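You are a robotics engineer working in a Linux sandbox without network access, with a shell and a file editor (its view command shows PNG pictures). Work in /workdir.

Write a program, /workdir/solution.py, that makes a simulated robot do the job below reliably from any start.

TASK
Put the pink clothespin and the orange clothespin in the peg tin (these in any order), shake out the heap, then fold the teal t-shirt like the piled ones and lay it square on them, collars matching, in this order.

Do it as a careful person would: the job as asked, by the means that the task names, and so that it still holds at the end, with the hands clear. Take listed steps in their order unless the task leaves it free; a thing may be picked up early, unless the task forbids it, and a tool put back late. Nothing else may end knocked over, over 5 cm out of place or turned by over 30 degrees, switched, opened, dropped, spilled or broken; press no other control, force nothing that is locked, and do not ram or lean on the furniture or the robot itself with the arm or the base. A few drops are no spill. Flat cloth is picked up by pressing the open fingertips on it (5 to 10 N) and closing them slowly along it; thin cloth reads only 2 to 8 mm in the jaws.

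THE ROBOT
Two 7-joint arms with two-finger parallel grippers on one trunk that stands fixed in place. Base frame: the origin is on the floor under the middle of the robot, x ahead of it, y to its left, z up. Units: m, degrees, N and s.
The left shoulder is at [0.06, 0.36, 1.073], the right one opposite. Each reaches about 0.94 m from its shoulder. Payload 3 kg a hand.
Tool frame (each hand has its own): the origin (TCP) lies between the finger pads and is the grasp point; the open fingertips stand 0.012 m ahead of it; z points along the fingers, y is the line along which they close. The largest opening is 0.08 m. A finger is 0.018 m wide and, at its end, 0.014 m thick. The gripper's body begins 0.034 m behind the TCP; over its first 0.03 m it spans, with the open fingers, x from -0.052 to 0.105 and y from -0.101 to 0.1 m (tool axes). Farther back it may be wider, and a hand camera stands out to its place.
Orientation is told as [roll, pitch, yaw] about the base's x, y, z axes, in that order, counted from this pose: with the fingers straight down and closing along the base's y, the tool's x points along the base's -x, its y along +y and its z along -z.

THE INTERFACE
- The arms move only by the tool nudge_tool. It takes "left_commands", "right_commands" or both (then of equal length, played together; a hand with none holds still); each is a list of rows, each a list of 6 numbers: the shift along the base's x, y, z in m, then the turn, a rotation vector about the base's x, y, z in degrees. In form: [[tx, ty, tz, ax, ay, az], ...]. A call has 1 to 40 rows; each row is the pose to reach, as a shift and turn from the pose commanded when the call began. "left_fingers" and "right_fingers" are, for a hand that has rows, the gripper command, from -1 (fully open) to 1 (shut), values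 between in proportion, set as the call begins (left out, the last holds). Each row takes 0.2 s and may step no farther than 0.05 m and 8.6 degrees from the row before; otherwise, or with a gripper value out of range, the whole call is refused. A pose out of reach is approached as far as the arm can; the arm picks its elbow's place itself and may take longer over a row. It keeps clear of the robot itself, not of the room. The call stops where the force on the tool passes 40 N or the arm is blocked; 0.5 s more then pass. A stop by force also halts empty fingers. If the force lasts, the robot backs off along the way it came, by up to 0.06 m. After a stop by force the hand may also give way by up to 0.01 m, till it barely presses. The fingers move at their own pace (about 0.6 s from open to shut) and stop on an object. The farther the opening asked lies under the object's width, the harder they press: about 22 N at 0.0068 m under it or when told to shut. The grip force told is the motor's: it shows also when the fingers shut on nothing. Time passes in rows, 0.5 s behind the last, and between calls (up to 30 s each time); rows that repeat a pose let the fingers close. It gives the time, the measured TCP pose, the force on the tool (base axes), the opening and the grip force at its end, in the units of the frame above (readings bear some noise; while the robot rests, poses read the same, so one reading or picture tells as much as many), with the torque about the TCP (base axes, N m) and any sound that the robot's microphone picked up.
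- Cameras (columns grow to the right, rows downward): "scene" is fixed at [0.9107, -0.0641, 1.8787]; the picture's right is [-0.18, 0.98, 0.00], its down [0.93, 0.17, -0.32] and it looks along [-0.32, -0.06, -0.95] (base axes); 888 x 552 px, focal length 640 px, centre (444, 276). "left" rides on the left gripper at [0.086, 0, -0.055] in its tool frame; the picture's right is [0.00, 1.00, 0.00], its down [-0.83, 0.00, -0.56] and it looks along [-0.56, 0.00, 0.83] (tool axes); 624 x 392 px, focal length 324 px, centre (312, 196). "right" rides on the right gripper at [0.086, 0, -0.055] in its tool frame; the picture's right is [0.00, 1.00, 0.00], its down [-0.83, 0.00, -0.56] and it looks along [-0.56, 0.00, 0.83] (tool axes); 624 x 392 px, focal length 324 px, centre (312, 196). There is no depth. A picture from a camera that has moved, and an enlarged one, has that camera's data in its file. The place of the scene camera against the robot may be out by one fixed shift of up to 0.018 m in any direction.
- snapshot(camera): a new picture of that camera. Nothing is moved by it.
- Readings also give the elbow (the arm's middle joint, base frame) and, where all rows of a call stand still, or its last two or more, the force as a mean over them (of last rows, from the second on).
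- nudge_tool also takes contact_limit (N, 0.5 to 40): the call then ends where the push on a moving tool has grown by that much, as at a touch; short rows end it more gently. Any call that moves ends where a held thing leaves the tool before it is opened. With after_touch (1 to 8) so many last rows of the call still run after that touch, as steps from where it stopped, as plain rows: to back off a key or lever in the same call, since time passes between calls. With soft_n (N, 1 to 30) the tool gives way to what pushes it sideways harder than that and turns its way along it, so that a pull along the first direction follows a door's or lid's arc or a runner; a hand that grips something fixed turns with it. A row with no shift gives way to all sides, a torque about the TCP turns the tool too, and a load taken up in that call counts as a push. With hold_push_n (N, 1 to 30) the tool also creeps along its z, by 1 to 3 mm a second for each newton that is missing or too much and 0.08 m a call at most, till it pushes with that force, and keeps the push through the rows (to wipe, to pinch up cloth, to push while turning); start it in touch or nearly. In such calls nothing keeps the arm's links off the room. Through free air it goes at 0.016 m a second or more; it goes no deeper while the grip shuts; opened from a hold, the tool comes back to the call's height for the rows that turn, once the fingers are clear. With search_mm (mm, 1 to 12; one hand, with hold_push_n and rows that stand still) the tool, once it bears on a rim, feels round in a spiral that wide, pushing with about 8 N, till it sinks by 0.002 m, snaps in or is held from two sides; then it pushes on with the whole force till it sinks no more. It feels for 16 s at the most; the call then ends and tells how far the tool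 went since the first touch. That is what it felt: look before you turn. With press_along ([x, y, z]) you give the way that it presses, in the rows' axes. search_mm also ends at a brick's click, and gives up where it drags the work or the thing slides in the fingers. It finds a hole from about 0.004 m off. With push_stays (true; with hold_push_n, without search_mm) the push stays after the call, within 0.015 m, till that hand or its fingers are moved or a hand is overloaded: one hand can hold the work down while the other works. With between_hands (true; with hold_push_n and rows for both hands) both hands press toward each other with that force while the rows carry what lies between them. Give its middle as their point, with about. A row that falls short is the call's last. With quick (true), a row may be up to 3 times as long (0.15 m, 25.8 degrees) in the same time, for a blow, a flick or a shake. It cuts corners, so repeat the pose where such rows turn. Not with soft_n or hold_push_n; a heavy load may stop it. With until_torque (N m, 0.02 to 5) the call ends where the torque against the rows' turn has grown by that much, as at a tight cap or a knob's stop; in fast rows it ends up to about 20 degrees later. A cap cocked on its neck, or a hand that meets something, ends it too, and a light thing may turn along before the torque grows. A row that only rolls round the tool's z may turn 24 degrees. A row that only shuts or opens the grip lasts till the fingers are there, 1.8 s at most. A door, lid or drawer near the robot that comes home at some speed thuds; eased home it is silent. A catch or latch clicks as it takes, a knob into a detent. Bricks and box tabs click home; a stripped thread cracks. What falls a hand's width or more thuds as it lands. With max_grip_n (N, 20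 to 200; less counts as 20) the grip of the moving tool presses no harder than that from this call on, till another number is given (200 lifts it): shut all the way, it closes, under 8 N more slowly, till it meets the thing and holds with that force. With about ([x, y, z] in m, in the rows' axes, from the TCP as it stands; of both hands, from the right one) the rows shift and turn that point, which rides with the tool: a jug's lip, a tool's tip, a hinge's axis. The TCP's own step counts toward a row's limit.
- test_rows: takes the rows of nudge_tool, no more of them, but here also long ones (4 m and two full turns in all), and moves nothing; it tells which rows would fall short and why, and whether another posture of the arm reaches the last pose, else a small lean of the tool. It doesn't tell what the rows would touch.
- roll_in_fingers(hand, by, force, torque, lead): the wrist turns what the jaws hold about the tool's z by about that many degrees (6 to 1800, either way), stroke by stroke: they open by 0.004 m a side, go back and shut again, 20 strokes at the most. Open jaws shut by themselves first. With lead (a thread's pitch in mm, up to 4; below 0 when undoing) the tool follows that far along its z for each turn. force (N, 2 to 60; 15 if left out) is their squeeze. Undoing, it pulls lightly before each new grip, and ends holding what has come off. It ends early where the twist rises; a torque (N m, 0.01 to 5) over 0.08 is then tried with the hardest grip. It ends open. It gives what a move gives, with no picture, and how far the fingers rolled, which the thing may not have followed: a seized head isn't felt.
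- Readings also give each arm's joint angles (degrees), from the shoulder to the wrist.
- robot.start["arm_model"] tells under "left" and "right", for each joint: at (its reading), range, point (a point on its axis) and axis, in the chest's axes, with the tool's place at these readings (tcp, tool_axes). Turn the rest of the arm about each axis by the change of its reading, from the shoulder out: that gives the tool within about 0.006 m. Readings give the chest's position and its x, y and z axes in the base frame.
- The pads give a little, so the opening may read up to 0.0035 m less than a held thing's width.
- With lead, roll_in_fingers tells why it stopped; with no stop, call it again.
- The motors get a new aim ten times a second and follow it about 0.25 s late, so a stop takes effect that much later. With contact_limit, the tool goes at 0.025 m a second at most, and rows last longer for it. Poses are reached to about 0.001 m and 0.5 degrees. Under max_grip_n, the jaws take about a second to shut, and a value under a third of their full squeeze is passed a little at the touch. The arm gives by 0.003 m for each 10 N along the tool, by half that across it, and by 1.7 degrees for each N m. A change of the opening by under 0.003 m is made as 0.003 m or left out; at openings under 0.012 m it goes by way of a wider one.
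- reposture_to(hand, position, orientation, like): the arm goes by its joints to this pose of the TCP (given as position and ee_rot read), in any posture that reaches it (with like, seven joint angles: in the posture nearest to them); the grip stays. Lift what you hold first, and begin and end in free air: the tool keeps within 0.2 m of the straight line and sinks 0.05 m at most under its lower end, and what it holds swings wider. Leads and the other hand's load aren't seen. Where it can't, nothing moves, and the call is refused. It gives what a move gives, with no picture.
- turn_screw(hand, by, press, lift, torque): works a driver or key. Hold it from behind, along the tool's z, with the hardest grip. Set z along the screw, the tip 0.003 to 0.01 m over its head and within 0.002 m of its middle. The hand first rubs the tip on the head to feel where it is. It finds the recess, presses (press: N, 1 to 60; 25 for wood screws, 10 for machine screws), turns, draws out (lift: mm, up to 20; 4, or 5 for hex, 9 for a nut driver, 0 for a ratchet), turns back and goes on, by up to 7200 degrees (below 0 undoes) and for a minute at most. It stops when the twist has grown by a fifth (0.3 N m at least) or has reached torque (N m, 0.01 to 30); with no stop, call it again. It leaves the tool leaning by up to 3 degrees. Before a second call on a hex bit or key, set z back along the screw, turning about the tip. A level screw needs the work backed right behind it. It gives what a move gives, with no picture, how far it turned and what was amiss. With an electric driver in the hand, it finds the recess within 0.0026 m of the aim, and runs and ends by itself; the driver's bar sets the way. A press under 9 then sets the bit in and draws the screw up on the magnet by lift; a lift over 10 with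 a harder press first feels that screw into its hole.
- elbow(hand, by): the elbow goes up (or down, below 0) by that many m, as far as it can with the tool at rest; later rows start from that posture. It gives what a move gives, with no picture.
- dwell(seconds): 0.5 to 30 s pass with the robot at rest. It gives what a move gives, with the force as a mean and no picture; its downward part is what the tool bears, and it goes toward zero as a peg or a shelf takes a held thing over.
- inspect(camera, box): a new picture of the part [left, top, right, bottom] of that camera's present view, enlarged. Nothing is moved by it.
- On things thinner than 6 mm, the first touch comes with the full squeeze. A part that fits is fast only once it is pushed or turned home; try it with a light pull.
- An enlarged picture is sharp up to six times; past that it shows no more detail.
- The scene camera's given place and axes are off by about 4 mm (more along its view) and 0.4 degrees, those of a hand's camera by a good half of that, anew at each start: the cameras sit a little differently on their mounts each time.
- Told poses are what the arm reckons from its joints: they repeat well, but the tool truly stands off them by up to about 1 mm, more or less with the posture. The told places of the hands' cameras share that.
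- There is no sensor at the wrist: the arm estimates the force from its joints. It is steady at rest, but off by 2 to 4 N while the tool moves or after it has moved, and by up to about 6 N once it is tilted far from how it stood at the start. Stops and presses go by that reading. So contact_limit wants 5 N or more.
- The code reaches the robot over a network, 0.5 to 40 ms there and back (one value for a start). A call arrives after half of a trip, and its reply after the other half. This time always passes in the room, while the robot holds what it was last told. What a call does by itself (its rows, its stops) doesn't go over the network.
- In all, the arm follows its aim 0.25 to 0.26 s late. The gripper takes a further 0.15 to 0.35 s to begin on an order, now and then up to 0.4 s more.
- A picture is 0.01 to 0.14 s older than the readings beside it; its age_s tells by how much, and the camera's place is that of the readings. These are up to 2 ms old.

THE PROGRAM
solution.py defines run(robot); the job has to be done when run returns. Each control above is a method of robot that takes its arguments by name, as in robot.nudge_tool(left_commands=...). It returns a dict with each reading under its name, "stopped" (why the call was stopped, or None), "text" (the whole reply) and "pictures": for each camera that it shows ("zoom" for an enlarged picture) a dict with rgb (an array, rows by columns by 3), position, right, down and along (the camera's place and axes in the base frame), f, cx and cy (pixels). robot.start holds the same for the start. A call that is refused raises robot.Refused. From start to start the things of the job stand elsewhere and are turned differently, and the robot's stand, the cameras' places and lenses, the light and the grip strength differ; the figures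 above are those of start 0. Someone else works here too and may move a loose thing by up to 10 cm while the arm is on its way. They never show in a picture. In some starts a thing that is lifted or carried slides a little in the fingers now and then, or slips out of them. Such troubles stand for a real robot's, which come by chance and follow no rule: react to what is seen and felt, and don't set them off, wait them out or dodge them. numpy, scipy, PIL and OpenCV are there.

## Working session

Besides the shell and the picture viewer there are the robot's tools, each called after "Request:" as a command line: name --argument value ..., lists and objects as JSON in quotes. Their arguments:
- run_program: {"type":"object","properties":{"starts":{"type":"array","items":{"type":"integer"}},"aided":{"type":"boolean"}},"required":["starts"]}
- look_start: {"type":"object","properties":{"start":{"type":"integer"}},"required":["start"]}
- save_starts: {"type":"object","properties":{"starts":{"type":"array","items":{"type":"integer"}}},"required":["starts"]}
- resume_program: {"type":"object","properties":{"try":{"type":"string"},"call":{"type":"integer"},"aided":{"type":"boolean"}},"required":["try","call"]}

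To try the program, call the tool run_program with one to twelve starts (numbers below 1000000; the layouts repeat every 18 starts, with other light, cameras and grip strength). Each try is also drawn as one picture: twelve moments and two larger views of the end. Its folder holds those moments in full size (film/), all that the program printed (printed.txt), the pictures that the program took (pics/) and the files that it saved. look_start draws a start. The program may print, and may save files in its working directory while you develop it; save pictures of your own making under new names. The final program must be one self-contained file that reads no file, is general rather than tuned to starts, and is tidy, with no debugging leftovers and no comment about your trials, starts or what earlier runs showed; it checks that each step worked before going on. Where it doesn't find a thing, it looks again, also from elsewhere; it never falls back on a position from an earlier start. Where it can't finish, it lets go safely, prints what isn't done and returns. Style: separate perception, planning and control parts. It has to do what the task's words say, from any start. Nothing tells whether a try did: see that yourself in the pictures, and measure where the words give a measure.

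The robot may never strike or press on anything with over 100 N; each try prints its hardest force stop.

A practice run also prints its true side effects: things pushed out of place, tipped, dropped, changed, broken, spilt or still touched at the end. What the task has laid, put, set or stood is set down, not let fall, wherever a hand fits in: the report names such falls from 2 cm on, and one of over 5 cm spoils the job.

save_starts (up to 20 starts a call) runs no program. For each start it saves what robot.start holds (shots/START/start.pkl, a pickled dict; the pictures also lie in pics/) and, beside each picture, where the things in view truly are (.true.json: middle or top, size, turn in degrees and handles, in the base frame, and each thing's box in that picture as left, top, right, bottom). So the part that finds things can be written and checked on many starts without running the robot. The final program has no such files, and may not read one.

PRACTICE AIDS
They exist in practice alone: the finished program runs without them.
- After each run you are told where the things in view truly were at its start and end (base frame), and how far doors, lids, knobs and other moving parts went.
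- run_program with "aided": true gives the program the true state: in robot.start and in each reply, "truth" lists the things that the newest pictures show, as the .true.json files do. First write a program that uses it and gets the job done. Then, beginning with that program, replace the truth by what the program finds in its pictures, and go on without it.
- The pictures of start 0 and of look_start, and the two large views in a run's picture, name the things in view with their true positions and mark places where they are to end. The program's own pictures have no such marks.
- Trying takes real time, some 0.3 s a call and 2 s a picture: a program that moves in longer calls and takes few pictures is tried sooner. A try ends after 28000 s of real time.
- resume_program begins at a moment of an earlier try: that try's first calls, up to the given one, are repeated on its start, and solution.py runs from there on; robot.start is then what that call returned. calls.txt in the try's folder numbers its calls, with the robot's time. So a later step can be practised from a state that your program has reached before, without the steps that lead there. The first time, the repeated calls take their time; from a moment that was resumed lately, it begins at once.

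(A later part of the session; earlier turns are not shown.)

View /workdir/tmp/a.jpg

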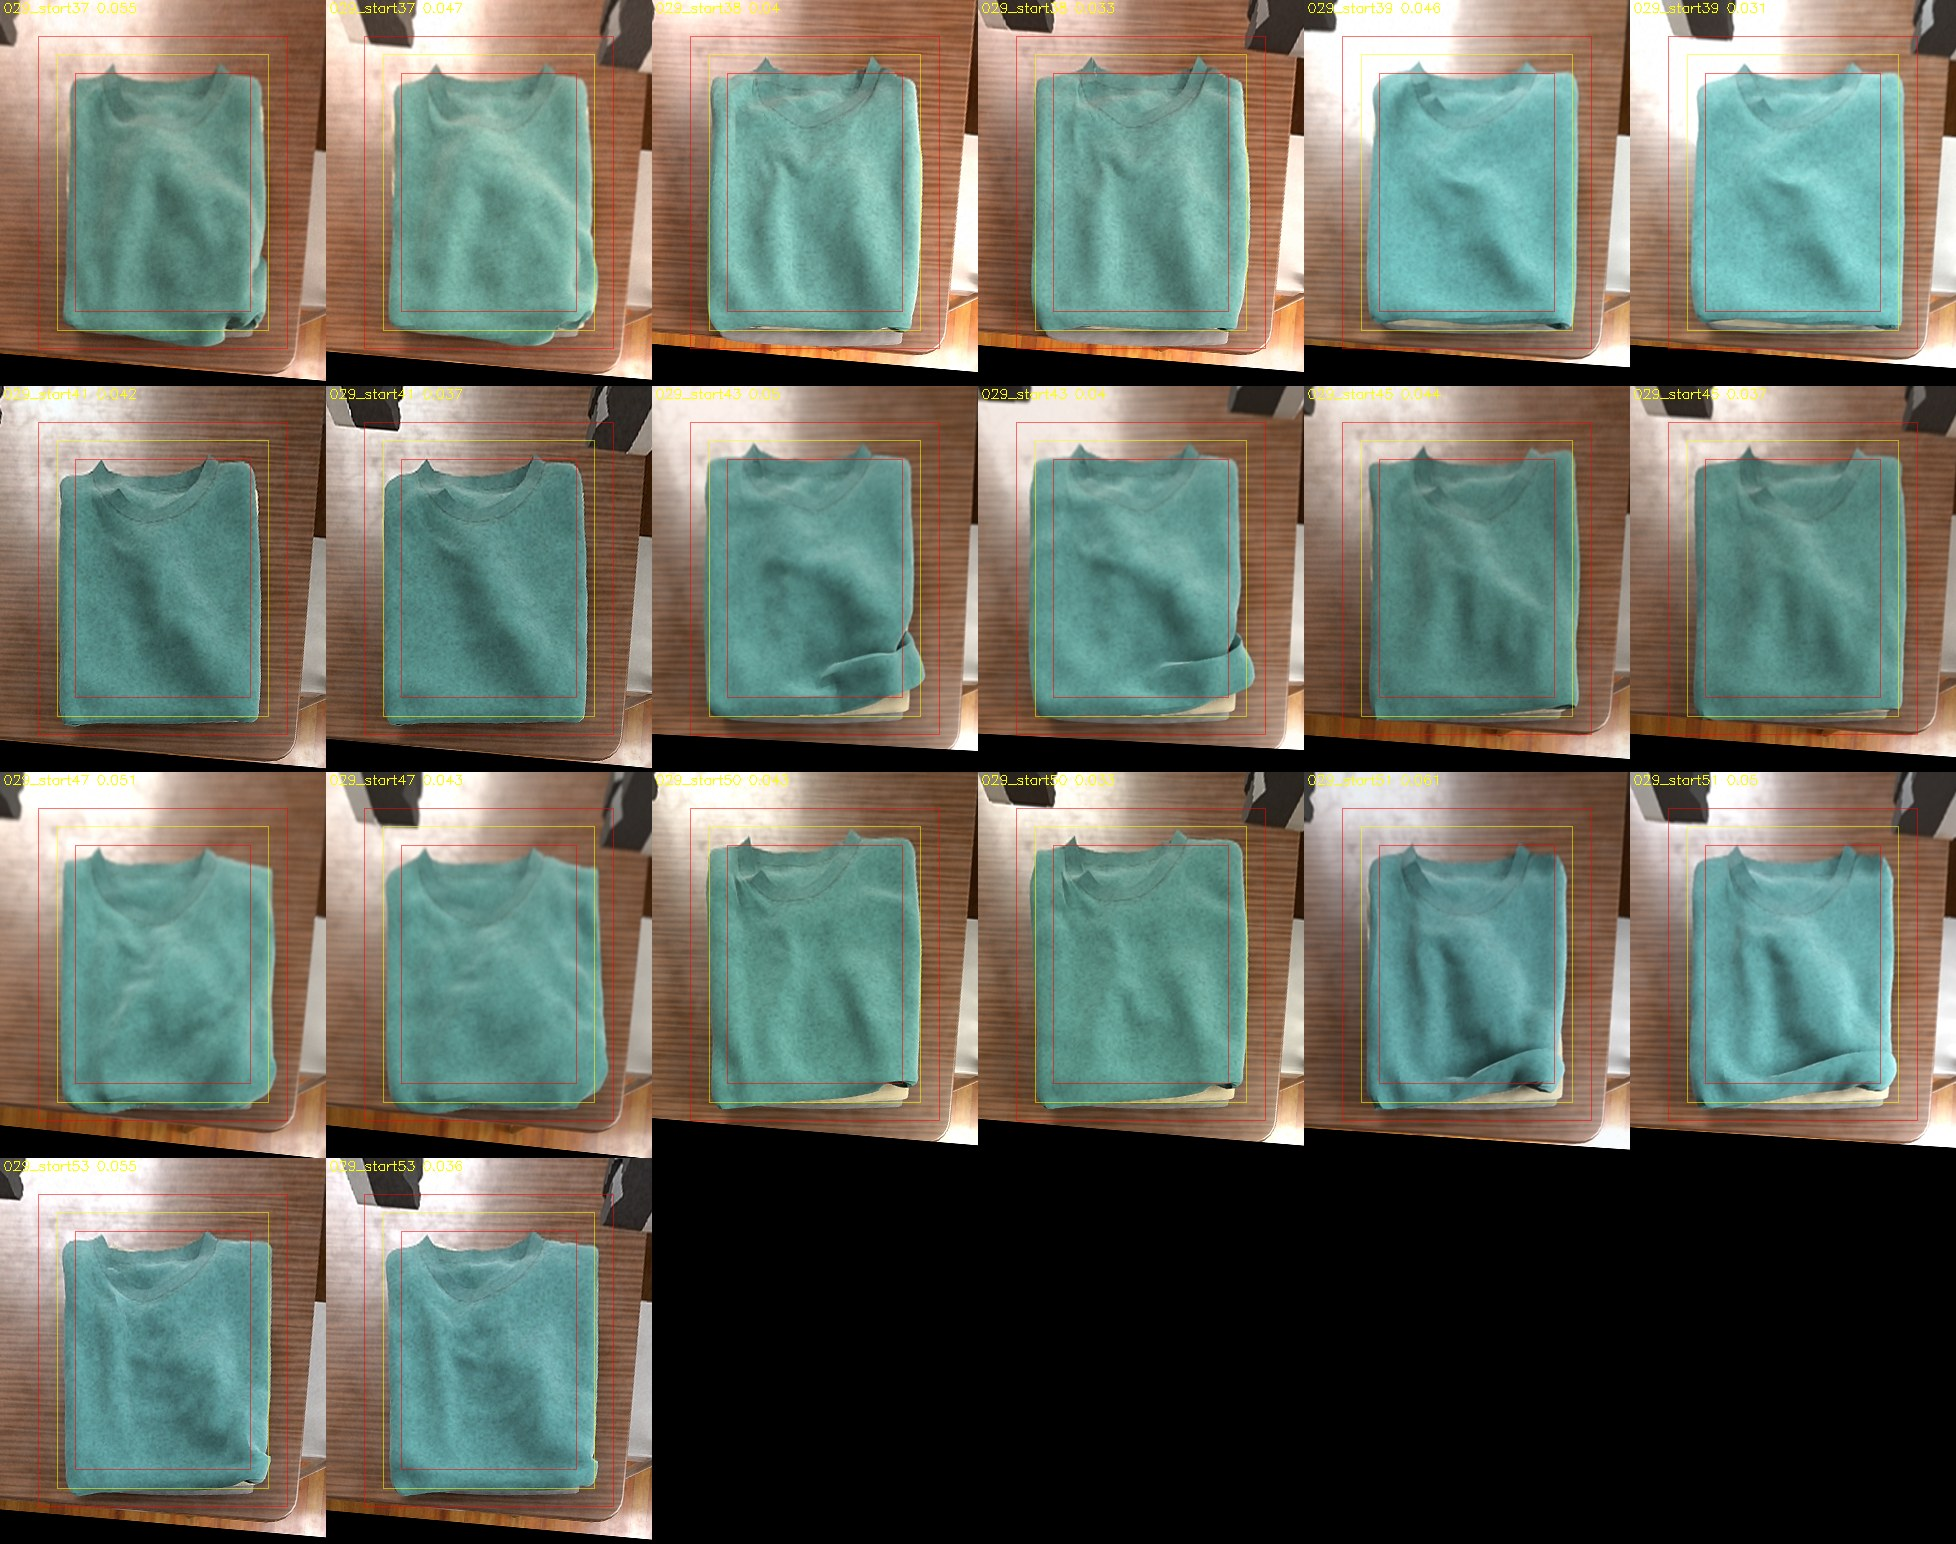

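```bash
cd /workdir && cat b.sh && wc -l src/*.py && cat src/a_head.py && cat src/var.py && cat src/dbg.py
```

```text
cd /workdir; cat src/a_head.py src/b_see.py src/c_plan.py src/d_control.py src/e_job.py src/var.py src/dbg.py > solution.py; python -m pyflakes solution.py 2>/dev/null | head
   88 src/a_head.py
  319 src/b_see.py
  150 src/c_plan.py
  128 src/d_control.py
   33 src/dbg.py
  469 src/e_job.py
   26 src/var.py
   66 src/x1.py
   18 src/x2.py
 1297 total
"""Put two clothespins in the peg tin, shake out a t-shirt, fold it and lay it on the pile.

Lengths are in metres, angles in degrees, and places in the robot's base frame.
"""
from dataclasses import dataclass

import cv2
import numpy as np
from scipy import ndimage, optimize, stats
from scipy.spatial.transform import Rotation

LEFT, RIGHT = "left", "right"
HANDS = (LEFT, RIGHT)
SHOULDER = {LEFT: np.array([0.06, 0.36]), RIGHT: np.array([0.06, -0.36])}
TABLE = 0.75                # height of the table top
PILE_TOP = TABLE + 0.039
PILE_LENGTH, PILE_WIDTH = 0.372, 0.286
TIN_RIM = TABLE + 0.035
FINGERTIP = 0.012           # the fingertips stand this far ahead of the tool's origin
ONE_PLY, TWO_PLIES, FOUR_PLIES = 0.001, 0.0037, 0.0059      # the least that the jaws read on pinched cloth


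class Trouble(Exception):
    """A step did not turn out as it should."""


# ---------------------------------------------------------------------------------------------
# Geometry
# ---------------------------------------------------------------------------------------------

FINGERS_DOWN = np.diag([-1.0, 1.0, -1.0])


def heading(angle):
    """Unit vector in the table's plane."""
    return np.array([np.cos(np.radians(angle)), np.sin(np.radians(angle))])


def bearing(vector):
    return float(np.degrees(np.arctan2(vector[1], vector[0])))


def nearest_turn(angle, wanted, period=360.0):
    """The angle, moved by whole periods to lie nearest to the wanted one."""
    return wanted + (angle - wanted + period / 2) % period - period / 2


def at(xy, z):
    return np.array([xy[0], xy[1], z], float)


def tool(yaw=0.0, lean=0.0, towards=None):
    """Fingers down and turned by yaw, their tips then swung by lean towards a bearing."""
    x, y = heading(yaw if towards is None else towards)
    swing = Rotation.from_rotvec(lean * np.array([y, -x, 0.0]), degrees=True)
    return (swing * Rotation.from_euler("z", yaw, degrees=True)).as_matrix() @ FINGERS_DOWN


@dataclass
class Place:
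    """A point of the table's plane with a direction: ahead along it, and left across it."""
    centre: np.ndarray
    angle: float

    def point(self, ahead, left=0.0):
        return (self.centre + np.multiply.outer(ahead, heading(self.angle))
                + np.multiply.outer(left, heading(self.angle + 90)))

    def local(self, points):
        offset = np.asarray(points) - self.centre
        return np.stack([offset @ heading(self.angle), offset @ heading(self.angle + 90)], -1)

    def near(self, other, distance, turn):
        return np.linalg.norm(self.centre - other.centre) < distance and abs(self.angle - other.angle) < turn


@dataclass
class Box(Place):
    """A rectangle about a place, its length running ahead."""
    length: float
    width: float

    def step_to(self, point):
        """The shortest step from the rectangle to a point beside it."""
        half = np.array([self.length, self.width]) / 2
        return point - self.point(*np.clip(self.local(point), -half, half))




def survey(job):
    x, y = job.pile.centre
    for aside in (-0.07, 0.0, 0.07):
        job.look_from(right=((x - 0.16, y + aside, 1.12), tool(0, 0)))

def pat_folds(self):
    arms = self.arms
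    for left, aheads in ((-0.116, (0.09, -0.025, -0.14)), (0.116, (-0.14, -0.025, 0.09))):
        for ahead in aheads:
            spot = self.pile.point(ahead, left)
            high, low, pressed = (reaching(RIGHT, at(spot, PILE_TOP + h), self.pile.angle + 90) for h in (0.085, 0.042, 0.018))
            arms.travel({RIGHT: [(at(arms.position(RIGHT), max(arms.position(RIGHT)[2], high[0][2])), None), high, low]}, {RIGHT: 0.045})
            arms.move({RIGHT: [pressed]}, contact_limit=8)
            note('PAT', arms.position(RIGHT)[2] - PILE_TOP - FINGERTIP)
    arms.travel({RIGHT: [(at(arms.position(RIGHT), 0.95), None)]})

_return = Job.return_pile
def _return_and_pat(self):
    _return(self)
    self.arms.travel({LEFT: [((0.5, 0.1, 1.1), tool(-60))]}, quick=True)
    survey(self)
    pat_folds(self)
    survey(self)
Job.return_pile = _return_and_pat

# ===== development shim =====
import time as _time, sys as _sys, json as _json, traceback as _tb
STARTX={0.5046:0,0.6081:1,0.5667:2,0.6719:3,0.3334:4,0.4792:5,0.4814:6,0.4078:7,0.5684:8,0.4058:9,0.4815:10,0.3344:11,0.4837:12,0.4057:13,0.524:14,0.5711:15,0.4077:16,0.6441:17}
def note(*a):
    with open("log.txt","a") as f: f.write(" ".join(str(np.round(x,4).tolist()) if isinstance(x,(np.ndarray,float)) else str(x) for x in a)+"\n")
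class Spy:
    def __init__(s,r):
        s.r=r; s.start=r.start; s.Refused=r.Refused; s.t0=_time.time(); s.truth=r.start.get('truth',[]); s.n=0
        x=r.start['left_position'][0]; s.layout=STARTX[min(STARTX,key=lambda k:abs(k-x))]
    def __getattr__(s,name):
        def call(**k):
            L=getattr(s.r,name)(**k); s.n+=1
            f=_sys._getframe(1); who=[]
            while f and len(who)<2:
                if f.f_code.co_name not in ('move','travel','stay','set_gap','picture','reposture','<dictcomp>','<listcomp>','peek'): who.append(f"{f.f_code.co_name}:{f.f_lineno}")
                f=f.f_back
            if name in('snapshot','inspect'):
                s.truth=L.get('truth',s.truth)
                note(f"#{s.n} PIC {k['camera']} {who[0]}",_json.dumps([{a:t[a] for a in t if a in('name','centre','top','yaw','own_corners','neck','top_z','lies_open','corners')} for t in L.get('truth',[])]))
            else:
                note(f"#{s.n} [{L['time']:.1f}s rt{_time.time()-s.t0:.0f}] {' '.join(who)} stop={L['stopped']}")
                for h in HANDS: note('    ',h[0],L[h+'_position'],L[h+'_ee_rot'],'F',L[h+'_wrist_force'],'gap',L[h+'_finger_gap'],'grip',L[h+'_gripper_force'],'q',L[h+'_joint angles'])
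            return L
        return call
    def thing(s,name): return next((t for t in s.truth if name in t['name']),None)
def peek(job): job.look('scene')
V={}
_run=run
def run(robot):
    spy=Spy(robot); note('LAYOUT',spy.layout)
    try: _run(spy)
    except Exception: note(_tb.format_exc()); print(_tb.format_exc()[-300:])
```

```bash
cd /workdir && cat src/e_job.py
```

```text
# ---------------------------------------------------------------------------------------------
# The job
# ---------------------------------------------------------------------------------------------

PINS = ("pink", "orange")


class Job:
    def __init__(self, robot):
        self.arms = Arms(robot)
        self.wood = {}
        self.pile = self.pile_home = self.tin = None

    def attempt(self, step, what):
        """Do a part of the job; where it cannot be finished, draw back and say what is left undone."""
        try:
            step()
            return True
        except Trouble as trouble:
            print(f"Not done: {what} ({trouble})"); note('FAILED', trouble)
            self.rise()
            return False

    def rise(self):
        positions = {hand: self.arms.position(hand) for hand in HANDS}
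        self.arms.move({hand: [(at(position, max(position[2], 0.95)), None)] for hand, position in positions.items()})

    # Looking

    def look(self, camera):
        picture = dict(self.arms.picture(camera))
        if camera in HANDS:
            position, rotation = self.arms.pose(camera)
            picture["last_row"] = project(picture, position + rotation @ [0.009, 0, FINGERTIP])[1]
        if camera not in self.wood:
            self.wood[camera] = wood_colour(picture)
        picture["wood"] = self.wood[camera]
        return picture

    def look_from(self, **poses):
        self.arms.travel({hand: [pose] for hand, pose in poses.items()}, quick=True, rest=1)
        return [self.look(hand) for hand in poses]

    def search(self, what, find, hand, poses):
        """Look from one pose after the other till the thing is found; None is the pose that the hand is in."""
        for pose in poses:
            picture = self.look(hand) if pose is None else self.look_from(**{hand: pose})[0]
            found = find(picture)
            if found is not None:
                return found, picture
        raise Trouble(f"{what} was not found")

    def locate_tin(self):
        poses = [((0.55, 0.26, 1.02), tool()), ((0.52, 0.34, 1.12), tool(0, -5)), ((0.56, 0.2, 1.25), tool(0, -10))]
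        self.tin, picture = self.search("the tin", find_tin, LEFT, poses)
        return picture

    def locate_pile(self, about, find=find_pile):
        x, y = about
        poses = [((x - back, y + aside, z), tool(0, -4))
                 for back, aside, z in ((0.2, 0, 1.27), (0.29, 0, 1.36), (0.17, -0.05, 1.3))]
        self.pile, _ = self.search("the pile", find, RIGHT, poses)
        return self.pile

    def locate_heap(self):
        heap = find_footprint(self.look_from(left=((0.52, 0.16, 1.25), tool(0, -6)),
                                             right=((0.52, -0.24, 1.25), tool(0, -6))))
        if heap is None:
            raise Trouble("the shirt was not found")
        return heap

    def pin_in_view(self, picture, colour):
        """The pin, be it on the table or on the pile."""
        for height in (TABLE, PILE_TOP):
            pin = find_pin(picture, colour, height)
            if pin is not None and ground(pin.centre, self.pile, 0.001) == height:
                return pin
        return None

    def locate_pin(self, colour):
        sights = [(RIGHT, ((0.62, -0.55, 1.0), tool())), (RIGHT, ((0.72, -0.50, 1.05), tool())),
                  (RIGHT, ((0.52, -0.30, 1.12), tool(0, -5))), (LEFT, ((0.52, 0.1, 1.1), tool(0, -5))),
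                  (LEFT, ((0.68, 0.25, 1.1), tool()))]
        for hand, pose in sights:
            pin = self.pin_in_view(self.look_from(**{hand: pose})[0], colour)
            if pin is not None:
                return pin
        raise Trouble(f"the {colour} pin was not found")

    # The pins

    def put_pins_in_tin(self):
        self.look("scene")
        heap = self.locate_heap()
        self.locate_pile((0.76, -0.38))
        for _ in range(9):
            picture = self.locate_tin()
            inside = pins_in(picture, self.tin)
            missing = [colour for colour in PINS if colour not in inside]
            if not missing:
                return
            relay = relay_spot(heap, self.tin)
            try:
                pin = self.pin_in_view(picture, missing[0]) or self.locate_pin(missing[0])
                if radius(LEFT, pin.centre) > 0.78:
                    self.pass_pin_over(missing[0], pin, relay)
                else:
                    self.pick_pin(LEFT, missing[0], pin)
                    self.lay_pin_in_tin(inside.values())
            except Trouble as trouble:
                print(f"Trying again: {trouble}")
                self.rise()
                for hand in filter(self.arms.holds_pin, HANDS):
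                    self.lay_pin(hand, Place(relay, 0.0), TABLE + 0.014, 0.032)
                self.arms.travel({RIGHT: [((0.55, -0.45, 1.05), tool())]}, quick=True)
        raise Trouble("the pins are not both in the tin")

    def pin_grip(self, hand, pin, back=0.0):
        """The pose that takes a pin by its middle, drawn back along the fingers."""
        spot = at(pin.centre, ground(pin.centre, self.pile, 0.001) + 0.015)
        _, rotation = reaching(hand, spot, nearest_turn(pin.angle, 0, 180), spare=0.01)
        return spot - back * rotation[:, 2], rotation

    def pick_pin(self, hand, colour, pin):
        arms, hemmed_in = self.arms, False
        for _ in range(5):
            arms.travel({hand: [self.pin_grip(hand, pin, 0.105)]}, {hand: 0.028}, rest=1)
            expected, pin = pin, self.pin_in_view(self.look(hand), colour)
            if pin is None:
                raise Trouble(f"the {colour} pin is no longer where it was")
            away = min((thing.step_to(pin.centre) for thing in (self.pile, self.tin)), key=np.linalg.norm)
            if np.linalg.norm(pin.centre - expected.centre) > 0.02:
                hemmed_in = False
            elif hemmed_in:
                pin.centre, hemmed_in = self.draw_pin_aside(hand, pin, away), False
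            else:
                arms.travel({hand: [self.pin_grip(hand, pin, 0.04)]})
                arms.move({hand: [self.pin_grip(hand, pin)]}, contact_limit=8)
                hemmed_in = arms.position(hand)[2] > TABLE + 0.024 and 0.001 < np.linalg.norm(away) < 0.042
                if not hemmed_in:
                    arms.set_gap([hand], 0, max_grip_n=20)
                    if arms.holds_pin(hand):
                        arms.travel({hand: [(at(arms.position(hand), PILE_TOP + 0.045), None)]})
                        return
                    arms.set_gap([hand], 0.028)
                    break
        raise Trouble(f"the {colour} pin was missed")

    def draw_pin_aside(self, hand, pin, away):
        """Make room for a finger: press on the pin with the shut fingertips and slide it from its neighbour."""
        arms, distance = self.arms, np.linalg.norm(away)
        position, rotation = self.pin_grip(hand, pin, 0.02)
        position += at(away / distance * max(0.024 - distance, 0), 0)
        arms.travel({hand: [(position + [0, 0, 0.03], rotation)]}, {hand: 0}, rest=1)
        arms.travel({hand: [(position, rotation)]})
        arms.press(hand, 8, 5)
        shift = away / distance * (0.047 - distance)
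        arms.move({hand: [(arms.aim[hand][0] + at(shift, 0), None)]}, step=0.005, hold_push_n=8)
        arms.travel({hand: [(arms.aim[hand][0] + [0, 0, 0.05], None)]})
        return pin.centre + shift

    def lay_pin(self, hand, place, height, gap):
        arms = self.arms
        arms.travel({hand: [(at(place.centre, PILE_TOP + 0.045), tool(place.angle)),
                            (at(place.centre, height + 0.035), None)]})
        arms.move({hand: [(at(place.centre, height), None)]}, contact_limit=6)
        arms.set_gap([hand], gap)
        arms.travel({hand: [(at(place.centre, TABLE + 0.14), None)]})

    def pass_pin_over(self, colour, pin, spot):
        """The right hand lays the pin where the left one reaches it, carrying it low and round the heap."""
        arms = self.arms
        self.pick_pin(RIGHT, colour, pin)
        arms.travel({RIGHT: [((spot[0] + 0.01, -0.22, PILE_TOP + 0.045), tool())], LEFT: [((0.45, 0.55, 1.1), tool())]})
        self.lay_pin(RIGHT, Place(spot, 0.0), TABLE + 0.014, 0.032)
        arms.travel({RIGHT: [(at(spot, 1.0), None), ((0.55, -0.45, 1.05), tool())]}, quick=True)

    def lay_pin_in_tin(self, taken):
        tin, _ = self.search("the tin", find_tin, LEFT, [((0.62, 0.27, 0.98), tool()), ((0.58, 0.26, 1.1), tool())])
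        self.lay_pin(LEFT, tin_berth(tin, taken), TABLE + 0.018, 0.026)

    # The pile

    def slide_pile(self, goal):
        """Clasp the pile between both hands and slide it over the table."""
        arms, pile = self.arms, self.pile
        clasp = clasp_in_reach(pile, goal)
        arms.travel(both([pile_clasp(pile, *clasp, 0.024, above) for above in (0.12, 0.022)]), {LEFT: 0.004, RIGHT: 0.08})
        arms.travel(both([pile_clasp(pile, *clasp, *offset) for offset in ((0.014, 0.004), (0.005, 0.0))]), step=0.011)
        arms.stay(HANDS, 6, hold_push_n=14, between_hands=True)
        arms.move(pile_slide(pile, goal, arms.aim), hold_push_n=14, between_hands=True)
        note('SLID', np.array(clasp), arms.reading['stopped'] and arms.reading['stopped'][11:25], arms.position(LEFT)[2], arms.position(RIGHT)[2])
        away = at(arms.position(LEFT) - arms.position(RIGHT), 0) / arms.spread()
        arms.travel({hand: [(arms.position(hand) + sign * out * away + [0, 0, lift], None)
                            for out, lift in ((0.008, 0.002), (0.026, 0.022), (0.03, 0.16))]
                     for hand, sign in zip(HANDS, (1, -1))})

    def bring_pile(self, goal, slack, turn, find=find_pile):
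        """Slide the pile, again if need be, till it lies that near to a place and its direction."""
        for _ in range(3):
            if self.pile.near(goal, slack, turn):
                return
            try:
                self.slide_pile(goal)
            except Trouble as trouble:
                print(f"Trying again: {trouble}"); note('TROUBLE', trouble)
                self.rise()
            self.locate_pile(goal.centre, find)
            note('PILE', self.pile.centre - goal.centre, self.pile.angle - goal.angle)
        if not self.pile.near(goal, slack, turn):
            raise Trouble("the pile did not slide as it should")

    def turn_pile(self):
        """Turn the pile for the time of the folding, so that both hands reach along it."""
        self.pile_home = self.locate_pile(self.pile.centre)
        self.bring_pile(TURNING_SPOT, 0.045, 12)
        self.bring_pile(TURNED_PILE, 0.026, 9)

    def return_pile(self):
        if self.pile_home:
            self.bring_pile(self.pile_home, 0.037, 10, find_stack)
            peek(self)

    # Handling cloth

    def pinch(self, hand, point, yaw, gap, lean=0, thickness=ONE_PLY):
        """Press the open fingertips on the cloth and close them slowly along it, wider apart if too little comes."""
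        arms, spot = self.arms, at(point, ground(point, self.pile))
        rotation = pinching(hand, spot, yaw, lean)
        start = spot - 0.032 * rotation[:, 2]
        arms.travel({hand: [(start + [0, 0, 0.07], rotation), (start, rotation)]}, {hand: gap}, max_grip_n=200)
        for enough in (thickness, thickness, 0.7 * thickness):
            arms.press(hand, 8)
            if arms.position(hand)[2] < TABLE + FINGERTIP + 0.0016:     # on the bare top the fingertips would scrape
                arms.travel({hand: [(arms.aim[hand][0] + [0, 0, 0.004], None)]}); note('EASE')
            for _ in range(4):
                if not arms.stay([hand], 7, {hand: 0}, max_grip_n=100) and arms.gap(hand) < 0.012:
                    break
            note('GAP', hand[0], arms.gap(hand))
            if arms.holds_cloth(hand, enough):
                arms.stay([hand], max_grip_n=200)
                return
            gap += 0.01
            arms.stay([hand], 4, {hand: gap}, max_grip_n=200)
            arms.travel({hand: [(start, rotation)]})
        raise Trouble("the cloth did not come into the fingers")

    def let_go(self, hands, gap=0.04, lift=0.1):
        self.arms.set_gap(hands, gap)
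        self.arms.travel({hand: [(self.arms.position(hand) + [0, 0, lift], None)] for hand in hands})

    def check_hold(self):
        note('HOLD', self.arms.gap(LEFT), self.arms.gap(RIGHT))
        if not all(self.arms.holds_cloth(hand) for hand in HANDS):
            raise Trouble("the shirt slipped out of the fingers")

    def stretch(self, most):
        """Draw the hands that far apart, or till the cloth is taut; gives how far apart they are then."""
        arms = self.arms
        apart = (arms.aim[LEFT][0] - arms.aim[RIGHT][0]) / arms.spread() * (most - arms.spread()) / 2
        arms.move({LEFT: [(arms.aim[LEFT][0] + apart, None)], RIGHT: [(arms.aim[RIGHT][0] - apart, None)]},
                  contact_limit=5)
        note('STRETCH', arms.spread())
        self.check_hold()
        return arms.spread()

    def put_down(self):
        """Lay what the hands have of the shirt on the table, the part held last sticking out of the heap."""
        arms = self.arms
        keeper = next((hand for hand in (RIGHT, LEFT) if arms.holds_cloth(hand)), None)
        free = [hand for hand in HANDS if hand != keeper]
        arms.set_gap(free, 0.05, max_grip_n=200)
        self.rise()
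        for hand in free:
            arms.reposture(hand, PARKED[hand], PARKED_POSTURE)
        if keeper:
            places = [at(arms.position(keeper), 1.25), (0.68, -0.04, 1.55), (0.68, -0.06, 0.90), (0.69, 0.09, 0.79)]
            arms.move({keeper: [swinging(keeper, place, -30 if keeper == LEFT else 60) for place in places]})
            self.let_go([keeper], 0.05)
            arms.reposture(keeper, PARKED[keeper], PARKED_POSTURE)

    # Shaking out the heap

    def take_lobe(self):
        """Lift the heap by the part that sticks out farthest, and shake it loose."""
        arms = self.arms
        heap = self.locate_heap()
        middle = GRID[heap].mean(0)
        lobe = find_tip(heap, lambda points: np.linalg.norm(points - middle, axis=1) - out_of_reach(LEFT, points))
        yaw = np.clip(nearest_turn(bearing(lobe.centre - middle) - 62, -65), -205, 75)
        note('LOBE', lobe.centre, lobe.angle, yaw)
        arms.travel({RIGHT: [((0.56, -0.40, 1.1), tool(70))], LEFT: [(at(lobe.centre, 1.0), tool(yaw / 2))]}, quick=True)
        self.pinch(LEFT, lobe.point(0.018), yaw, 0.045)
        top = leaning(LEFT, (0.67, -0.05, 1.6), -30, 88)
        arms.travel({LEFT: [(at(arms.position(LEFT), 0.95), tool(yaw + (-30 - yaw) / 3)),
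                            leaning(LEFT, (0.68, -0.01, 1.2), -30, 45), top]})
        arms.travel({LEFT: [(top[0] + [0, 0, bob], None) for bob in (-0.04, 0.03, -0.04, 0.03, 0, 0)]}, quick=True)

    def take_tail(self):
        """Trail the lowest corner on the table and take it with the right hand."""
        arms = self.arms
        arms.travel({LEFT: [((0.67, -0.05, 1.53), None), leaning(LEFT, (0.64, 0.17, 1.40), -15, 70)],
                     RIGHT: [(None, None), ((0.61, -0.22, 1.03), tool(85))]}, rest=1)
        tail, _ = self.search("the shirt's lowest corner", find_tail, RIGHT,
                              [None, ((0.61, -0.26, 1.1), tool(85, -8))])
        note('TAIL', tail.centre, tail.angle)
        self.pinch(RIGHT, tail.point(0.02), 90, 0.055)

    def lay_diagonal(self):
        """Stretch the shirt between its two held corners and lay it down, so that a shoulder shows."""
        arms, left, right = self.arms, tool(-90, 35, 0), tool(90, 35, 0)
        arms.travel({LEFT: [((0.6, 0.25, 1.45), None), ((0.56, 0.30, 1.36), left)],
                     RIGHT: [((0.6, -0.12, 1.05), None), ((0.56, -0.35, 1.36), right)]})
        span, y = self.stretch(0.73) - 0.012, -0.385
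        stages = [{LEFT: ((x, y + span - slack, z), left), RIGHT: ((x, y, z), right)}
                  for x, z, slack in ((0.56, 1.36, 0), (0.60, 1.22, 0), (0.84, 1.02, 0.02))]
        arms.travel(both(stages + [{LEFT: ((0.86, y + span - 0.13, 0.88), left), RIGHT: ((0.84, y, 0.95), right)}]))
        arms.set_gap([LEFT], 0.05)
        arms.travel({LEFT: [((0.8, 0.2, 1.05), None)]})

    def take_shoulder(self):
        """The left hand takes the shoulder of the side whose hem corner the right hand holds."""
        neck, _ = self.search("the shoulder", find_shoulder, LEFT,
                              [((0.55, 0.05, 1.1), tool()), ((0.52, 0.14, 1.2), tool(0, -5))])
        self.pinch(LEFT, neck.point(-0.10, 0.222), neck.angle - 180, 0.04)

    def shake_out(self):
        """Hold the shirt up by one side and fling it out over the table till it lies spread."""
        arms, left, edge = self.arms, 0.095, 0.535
        arms.travel(both([{LEFT: ((0.63, 0.0, 1.0), None), RIGHT: ((0.75, -0.42, 1.05), None)},
                          side_hold(0.6, 1.36, left - 0.04, left - 0.53)]))
        right = left - self.stretch(0.56) + 0.004
        for _ in range(3):
            arms.travel(both([side_hold(0.6, 1.36, left, right), side_hold(0.40, 1.36, left, right)]), rest=4)
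            arms.travel(both([side_hold(x, z, left, right) for x, z in FLING]), quick=True)
            arms.travel(both([side_hold(edge + 0.02, 0.80, left, right, 0.035), side_hold(edge, 0.775, left, right, 0.04)]))
            width = spread_width(self.look("scene"), edge)
            note('WIDTH', width)
            if width > 0.40:
                break
        self.let_go(HANDS, 0.035)

    # Folding

    def take_waist(self):
        """Pinch the spread shirt at both sides; gives how far inside its near edge the left hand holds it."""
        arms = self.arms
        arms.travel({LEFT: [((0.50, -0.02, 1.27), tool())], RIGHT: [((0.46, -0.42, 1.27), tool())]}, quick=True, rest=1)
        neck, over_collar = self.search("the collar", lambda picture: find_neck(picture, 90), LEFT,
                                        [None, ((0.52, 0.06, 1.2), tool())])
        hem, _ = self.search("the hem", lambda picture: find_hem(picture, neck), RIGHT,
                             [None, ((0.42, -0.46, 1.33), tool())])
        waist = waist_line(neck, hem)
        edges = np.array(covered(shirt_mask(over_collar)[0], waist))
        if not edges[1] - edges[0] > 0.38:
            raise Trouble("the shirt does not lie spread out")
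        near, far = np.clip(edges + [0.015, -0.015], *(np.array([0.569, 0.895]) - waist.centre[0]) / heading(waist.angle)[0])
        note('CROSS', waist.centre, waist.angle, hem.centre, hem.angle, edges, near, far)
        arms.reposture(LEFT, ((0.5, 0.1, 0.95), tool(-15, 18)), NEAR_POSTURE)
        arms.reposture(RIGHT, (at((0.87, waist.point(far)[1]), 0.89), tool(175, -20)), FAR_POSTURE)
        arms.travel({LEFT: [(at(waist.point(near - 0.03, 0.1), 0.86), None)]})
        self.pinch(LEFT, waist.point(near), waist.angle - 20, 0.055, 24, TWO_PLIES)
        self.pinch(RIGHT, waist.point(far), waist.angle + 177, 0.055, 15, TWO_PLIES)
        return near - edges[0]

    def lay_doubled(self, inset):
        """Lift the shirt by its waist, so that it hangs doubled, and lay it down with the collar on top."""
        arms = self.arms
        start, end = arms.position(LEFT)[:2], arms.position(RIGHT)[:2]
        span, yaws = float(np.linalg.norm(end - start)), {LEFT: -20, RIGHT: 177}

        def hold(x, y, z, angle=-90, rise=0.0):
            return line_hold(Place(Place(np.array([x, y]), angle).point(-span / 2), angle), z, span, yaws, rise)

        middle = 0.075 - inset - span / 2
        arms.travel(both([hold(*(start + end) / 2, 0.92, -8), hold(0.70, -0.14, 1.19, -35), hold(0.74, middle, 1.19, -75)]))
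        note('SPAN', span)
        span += 0.028
        swing = doubled_swing(middle, span, yaws)
        arms.travel(both(swing[:2]), rest=3)
        self.check_hold()
        arms.travel(both(swing[2:]), quick=True)
        arms.travel(both([hold(0.585, middle, 0.80, rise=0.025), hold(0.572, middle, 0.771, rise=0.04)]), step=0.035)
        peek(self)

    def take_fold_end(self):
        """The left hand takes the fold where the side is to be turned under, and both draw the shirt nearer."""
        arms = self.arms
        held = Place(arms.position(LEFT)[:2], 0.0)
        self.let_go([LEFT], 0.035)
        mask, _ = shirt_mask(self.look_from(left=((0.53, -0.02, 1.12), tool()))[0], TABLE + 0.005)
        side = covered(mask, Place(held.point(0.05), 90.0), 0.1)[1] - HALF_WIDTH + SIDE_FOLD
        fold = covered(mask, Place(held.point(0, np.nan_to_num(side)), 0.0), 0.1)[0]
        note('FOLDEDGE', held.centre, fold, side)
        if not (abs(fold) < 0.05 and abs(side + 0.08) < 0.06):
            raise Trouble("the shirt does not lie doubled")
        self.pinch(LEFT, held.point(fold + 0.012, side), 0, 0.05)
        left, right = arms.position(LEFT), arms.aim[RIGHT][0]
        arms.travel({LEFT: [(at(left, 0.772), None), ((0.455, left[1], 0.778), None)],
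                     RIGHT: [(None, None), (right + [0.455 - left[0], 0, 0], None)]})
        self.let_go([RIGHT], 0.04)

    def take_collar_end(self):
        """The right hand pinches the shoulder together with the hem that lies under it."""
        arms = self.arms
        line = Place(arms.position(LEFT)[:2], 0.0)
        arms.travel({RIGHT: [((0.60, -0.30, 1.02), tool(90)), ((0.75, -0.26, 1.03), tool(90))]}, rest=1)
        expected = line.point(COLLAR_HALF, -0.145)
        neck, _ = self.search("the collar", lambda picture: find_neck(picture, 0, expected, 0.007), RIGHT,
                              [None, ((0.72, -0.34, 1.12), tool(80, -5))])
        ahead, left = line.local(neck.centre)
        spot = line.point(min(0.245, LENGTH - ahead - 0.05), 0.3 * (left + 0.145) - 0.010)
        self.pinch(RIGHT, spot, 180, 0.052, thickness=FOUR_PLIES)
        note('ENDGAP', arms.gap(RIGHT), ahead, left, neck.angle)

    def lay_on_pile(self):
        """Lift the doubled shirt along its left side and lay it on the pile, both sides going under."""
        arms, pile, yaws = self.arms, self.pile, {LEFT: 0, RIGHT: 180}
        start, end = arms.position(LEFT)[:2], arms.position(RIGHT)[:2]
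        span = float(np.linalg.norm(end - start))
        lift = ((Place(start, bearing(end - start)), 0.92), (Place(np.array([0.53, -0.14]), -25), 1.29),
                (Place(pile.point(-0.178, 0.12), pile.angle), 1.29))
        arms.travel(both([line_hold(line, z, span - 0.008, yaws) for line, z in lift]))
        note('SPAN', span); note('PILEAT', pile.centre, pile.angle)
        stages = to_and_fro(pile, span + 0.008, yaws)
        arms.travel(both(stages[:1]), rest=2)
        self.check_hold()
        peek(self)
        arms.travel(both(stages[1:]), step=0.035)
        peek(self)
        arms.set_gap(HANDS, 0.03)
        arms.travel({hand: [(arms.position(hand) + at(ahead * heading(pile.angle), up), None) for up in (0.012, 0.14)]
                     for hand, ahead in zip(HANDS, (-0.02, 0.0))})
        arms.travel({LEFT: [((0.5, 0.1, 1.1), tool(-60))], RIGHT: [((0.65, -0.45, 1.15), tool(20))]}, quick=True)

    def check_fold(self):
        picture, = self.look_from(right=((0.48, -0.44, 1.25), tool(0, -4)))
        short, over = edge_errors(picture, self.pile)
        note('EDGES', short, over)
        if short > 0.025 or over > 0.015:
            raise Trouble(f"its edges lie up to {100 * max(short, over):.1f} cm off those of the pile")

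    def fold_shirt(self):
        """Shake out the heap and fold it onto the pile, beginning anew from a heap where a step goes wrong."""
        for _ in range(1):
            try:
                self.take_lobe()
                self.take_tail()
                self.lay_diagonal()
                self.take_shoulder()
                self.shake_out()
                self.lay_doubled(self.take_waist())
                self.take_fold_end()
                self.take_collar_end()
                self.lay_on_pile()
            except Trouble as trouble:
                print(f"Trying again: {trouble}"); note('TROUBLE', trouble)
                self.put_down()
            else:
                return self.check_fold()
        raise Trouble("the shirt lies on the table")


def run(robot):
    job = Job(robot)
    if job.attempt(job.put_pins_in_tin, "putting the pins in the tin, shaking out the heap and folding the shirt"):
        if job.attempt(job.turn_pile, "shaking out the heap and folding the shirt"):
            job.attempt(job.fold_shirt, "folding the shirt neatly onto the pile")
        job.attempt(job.return_pile, "sliding the pile back to its place")
```

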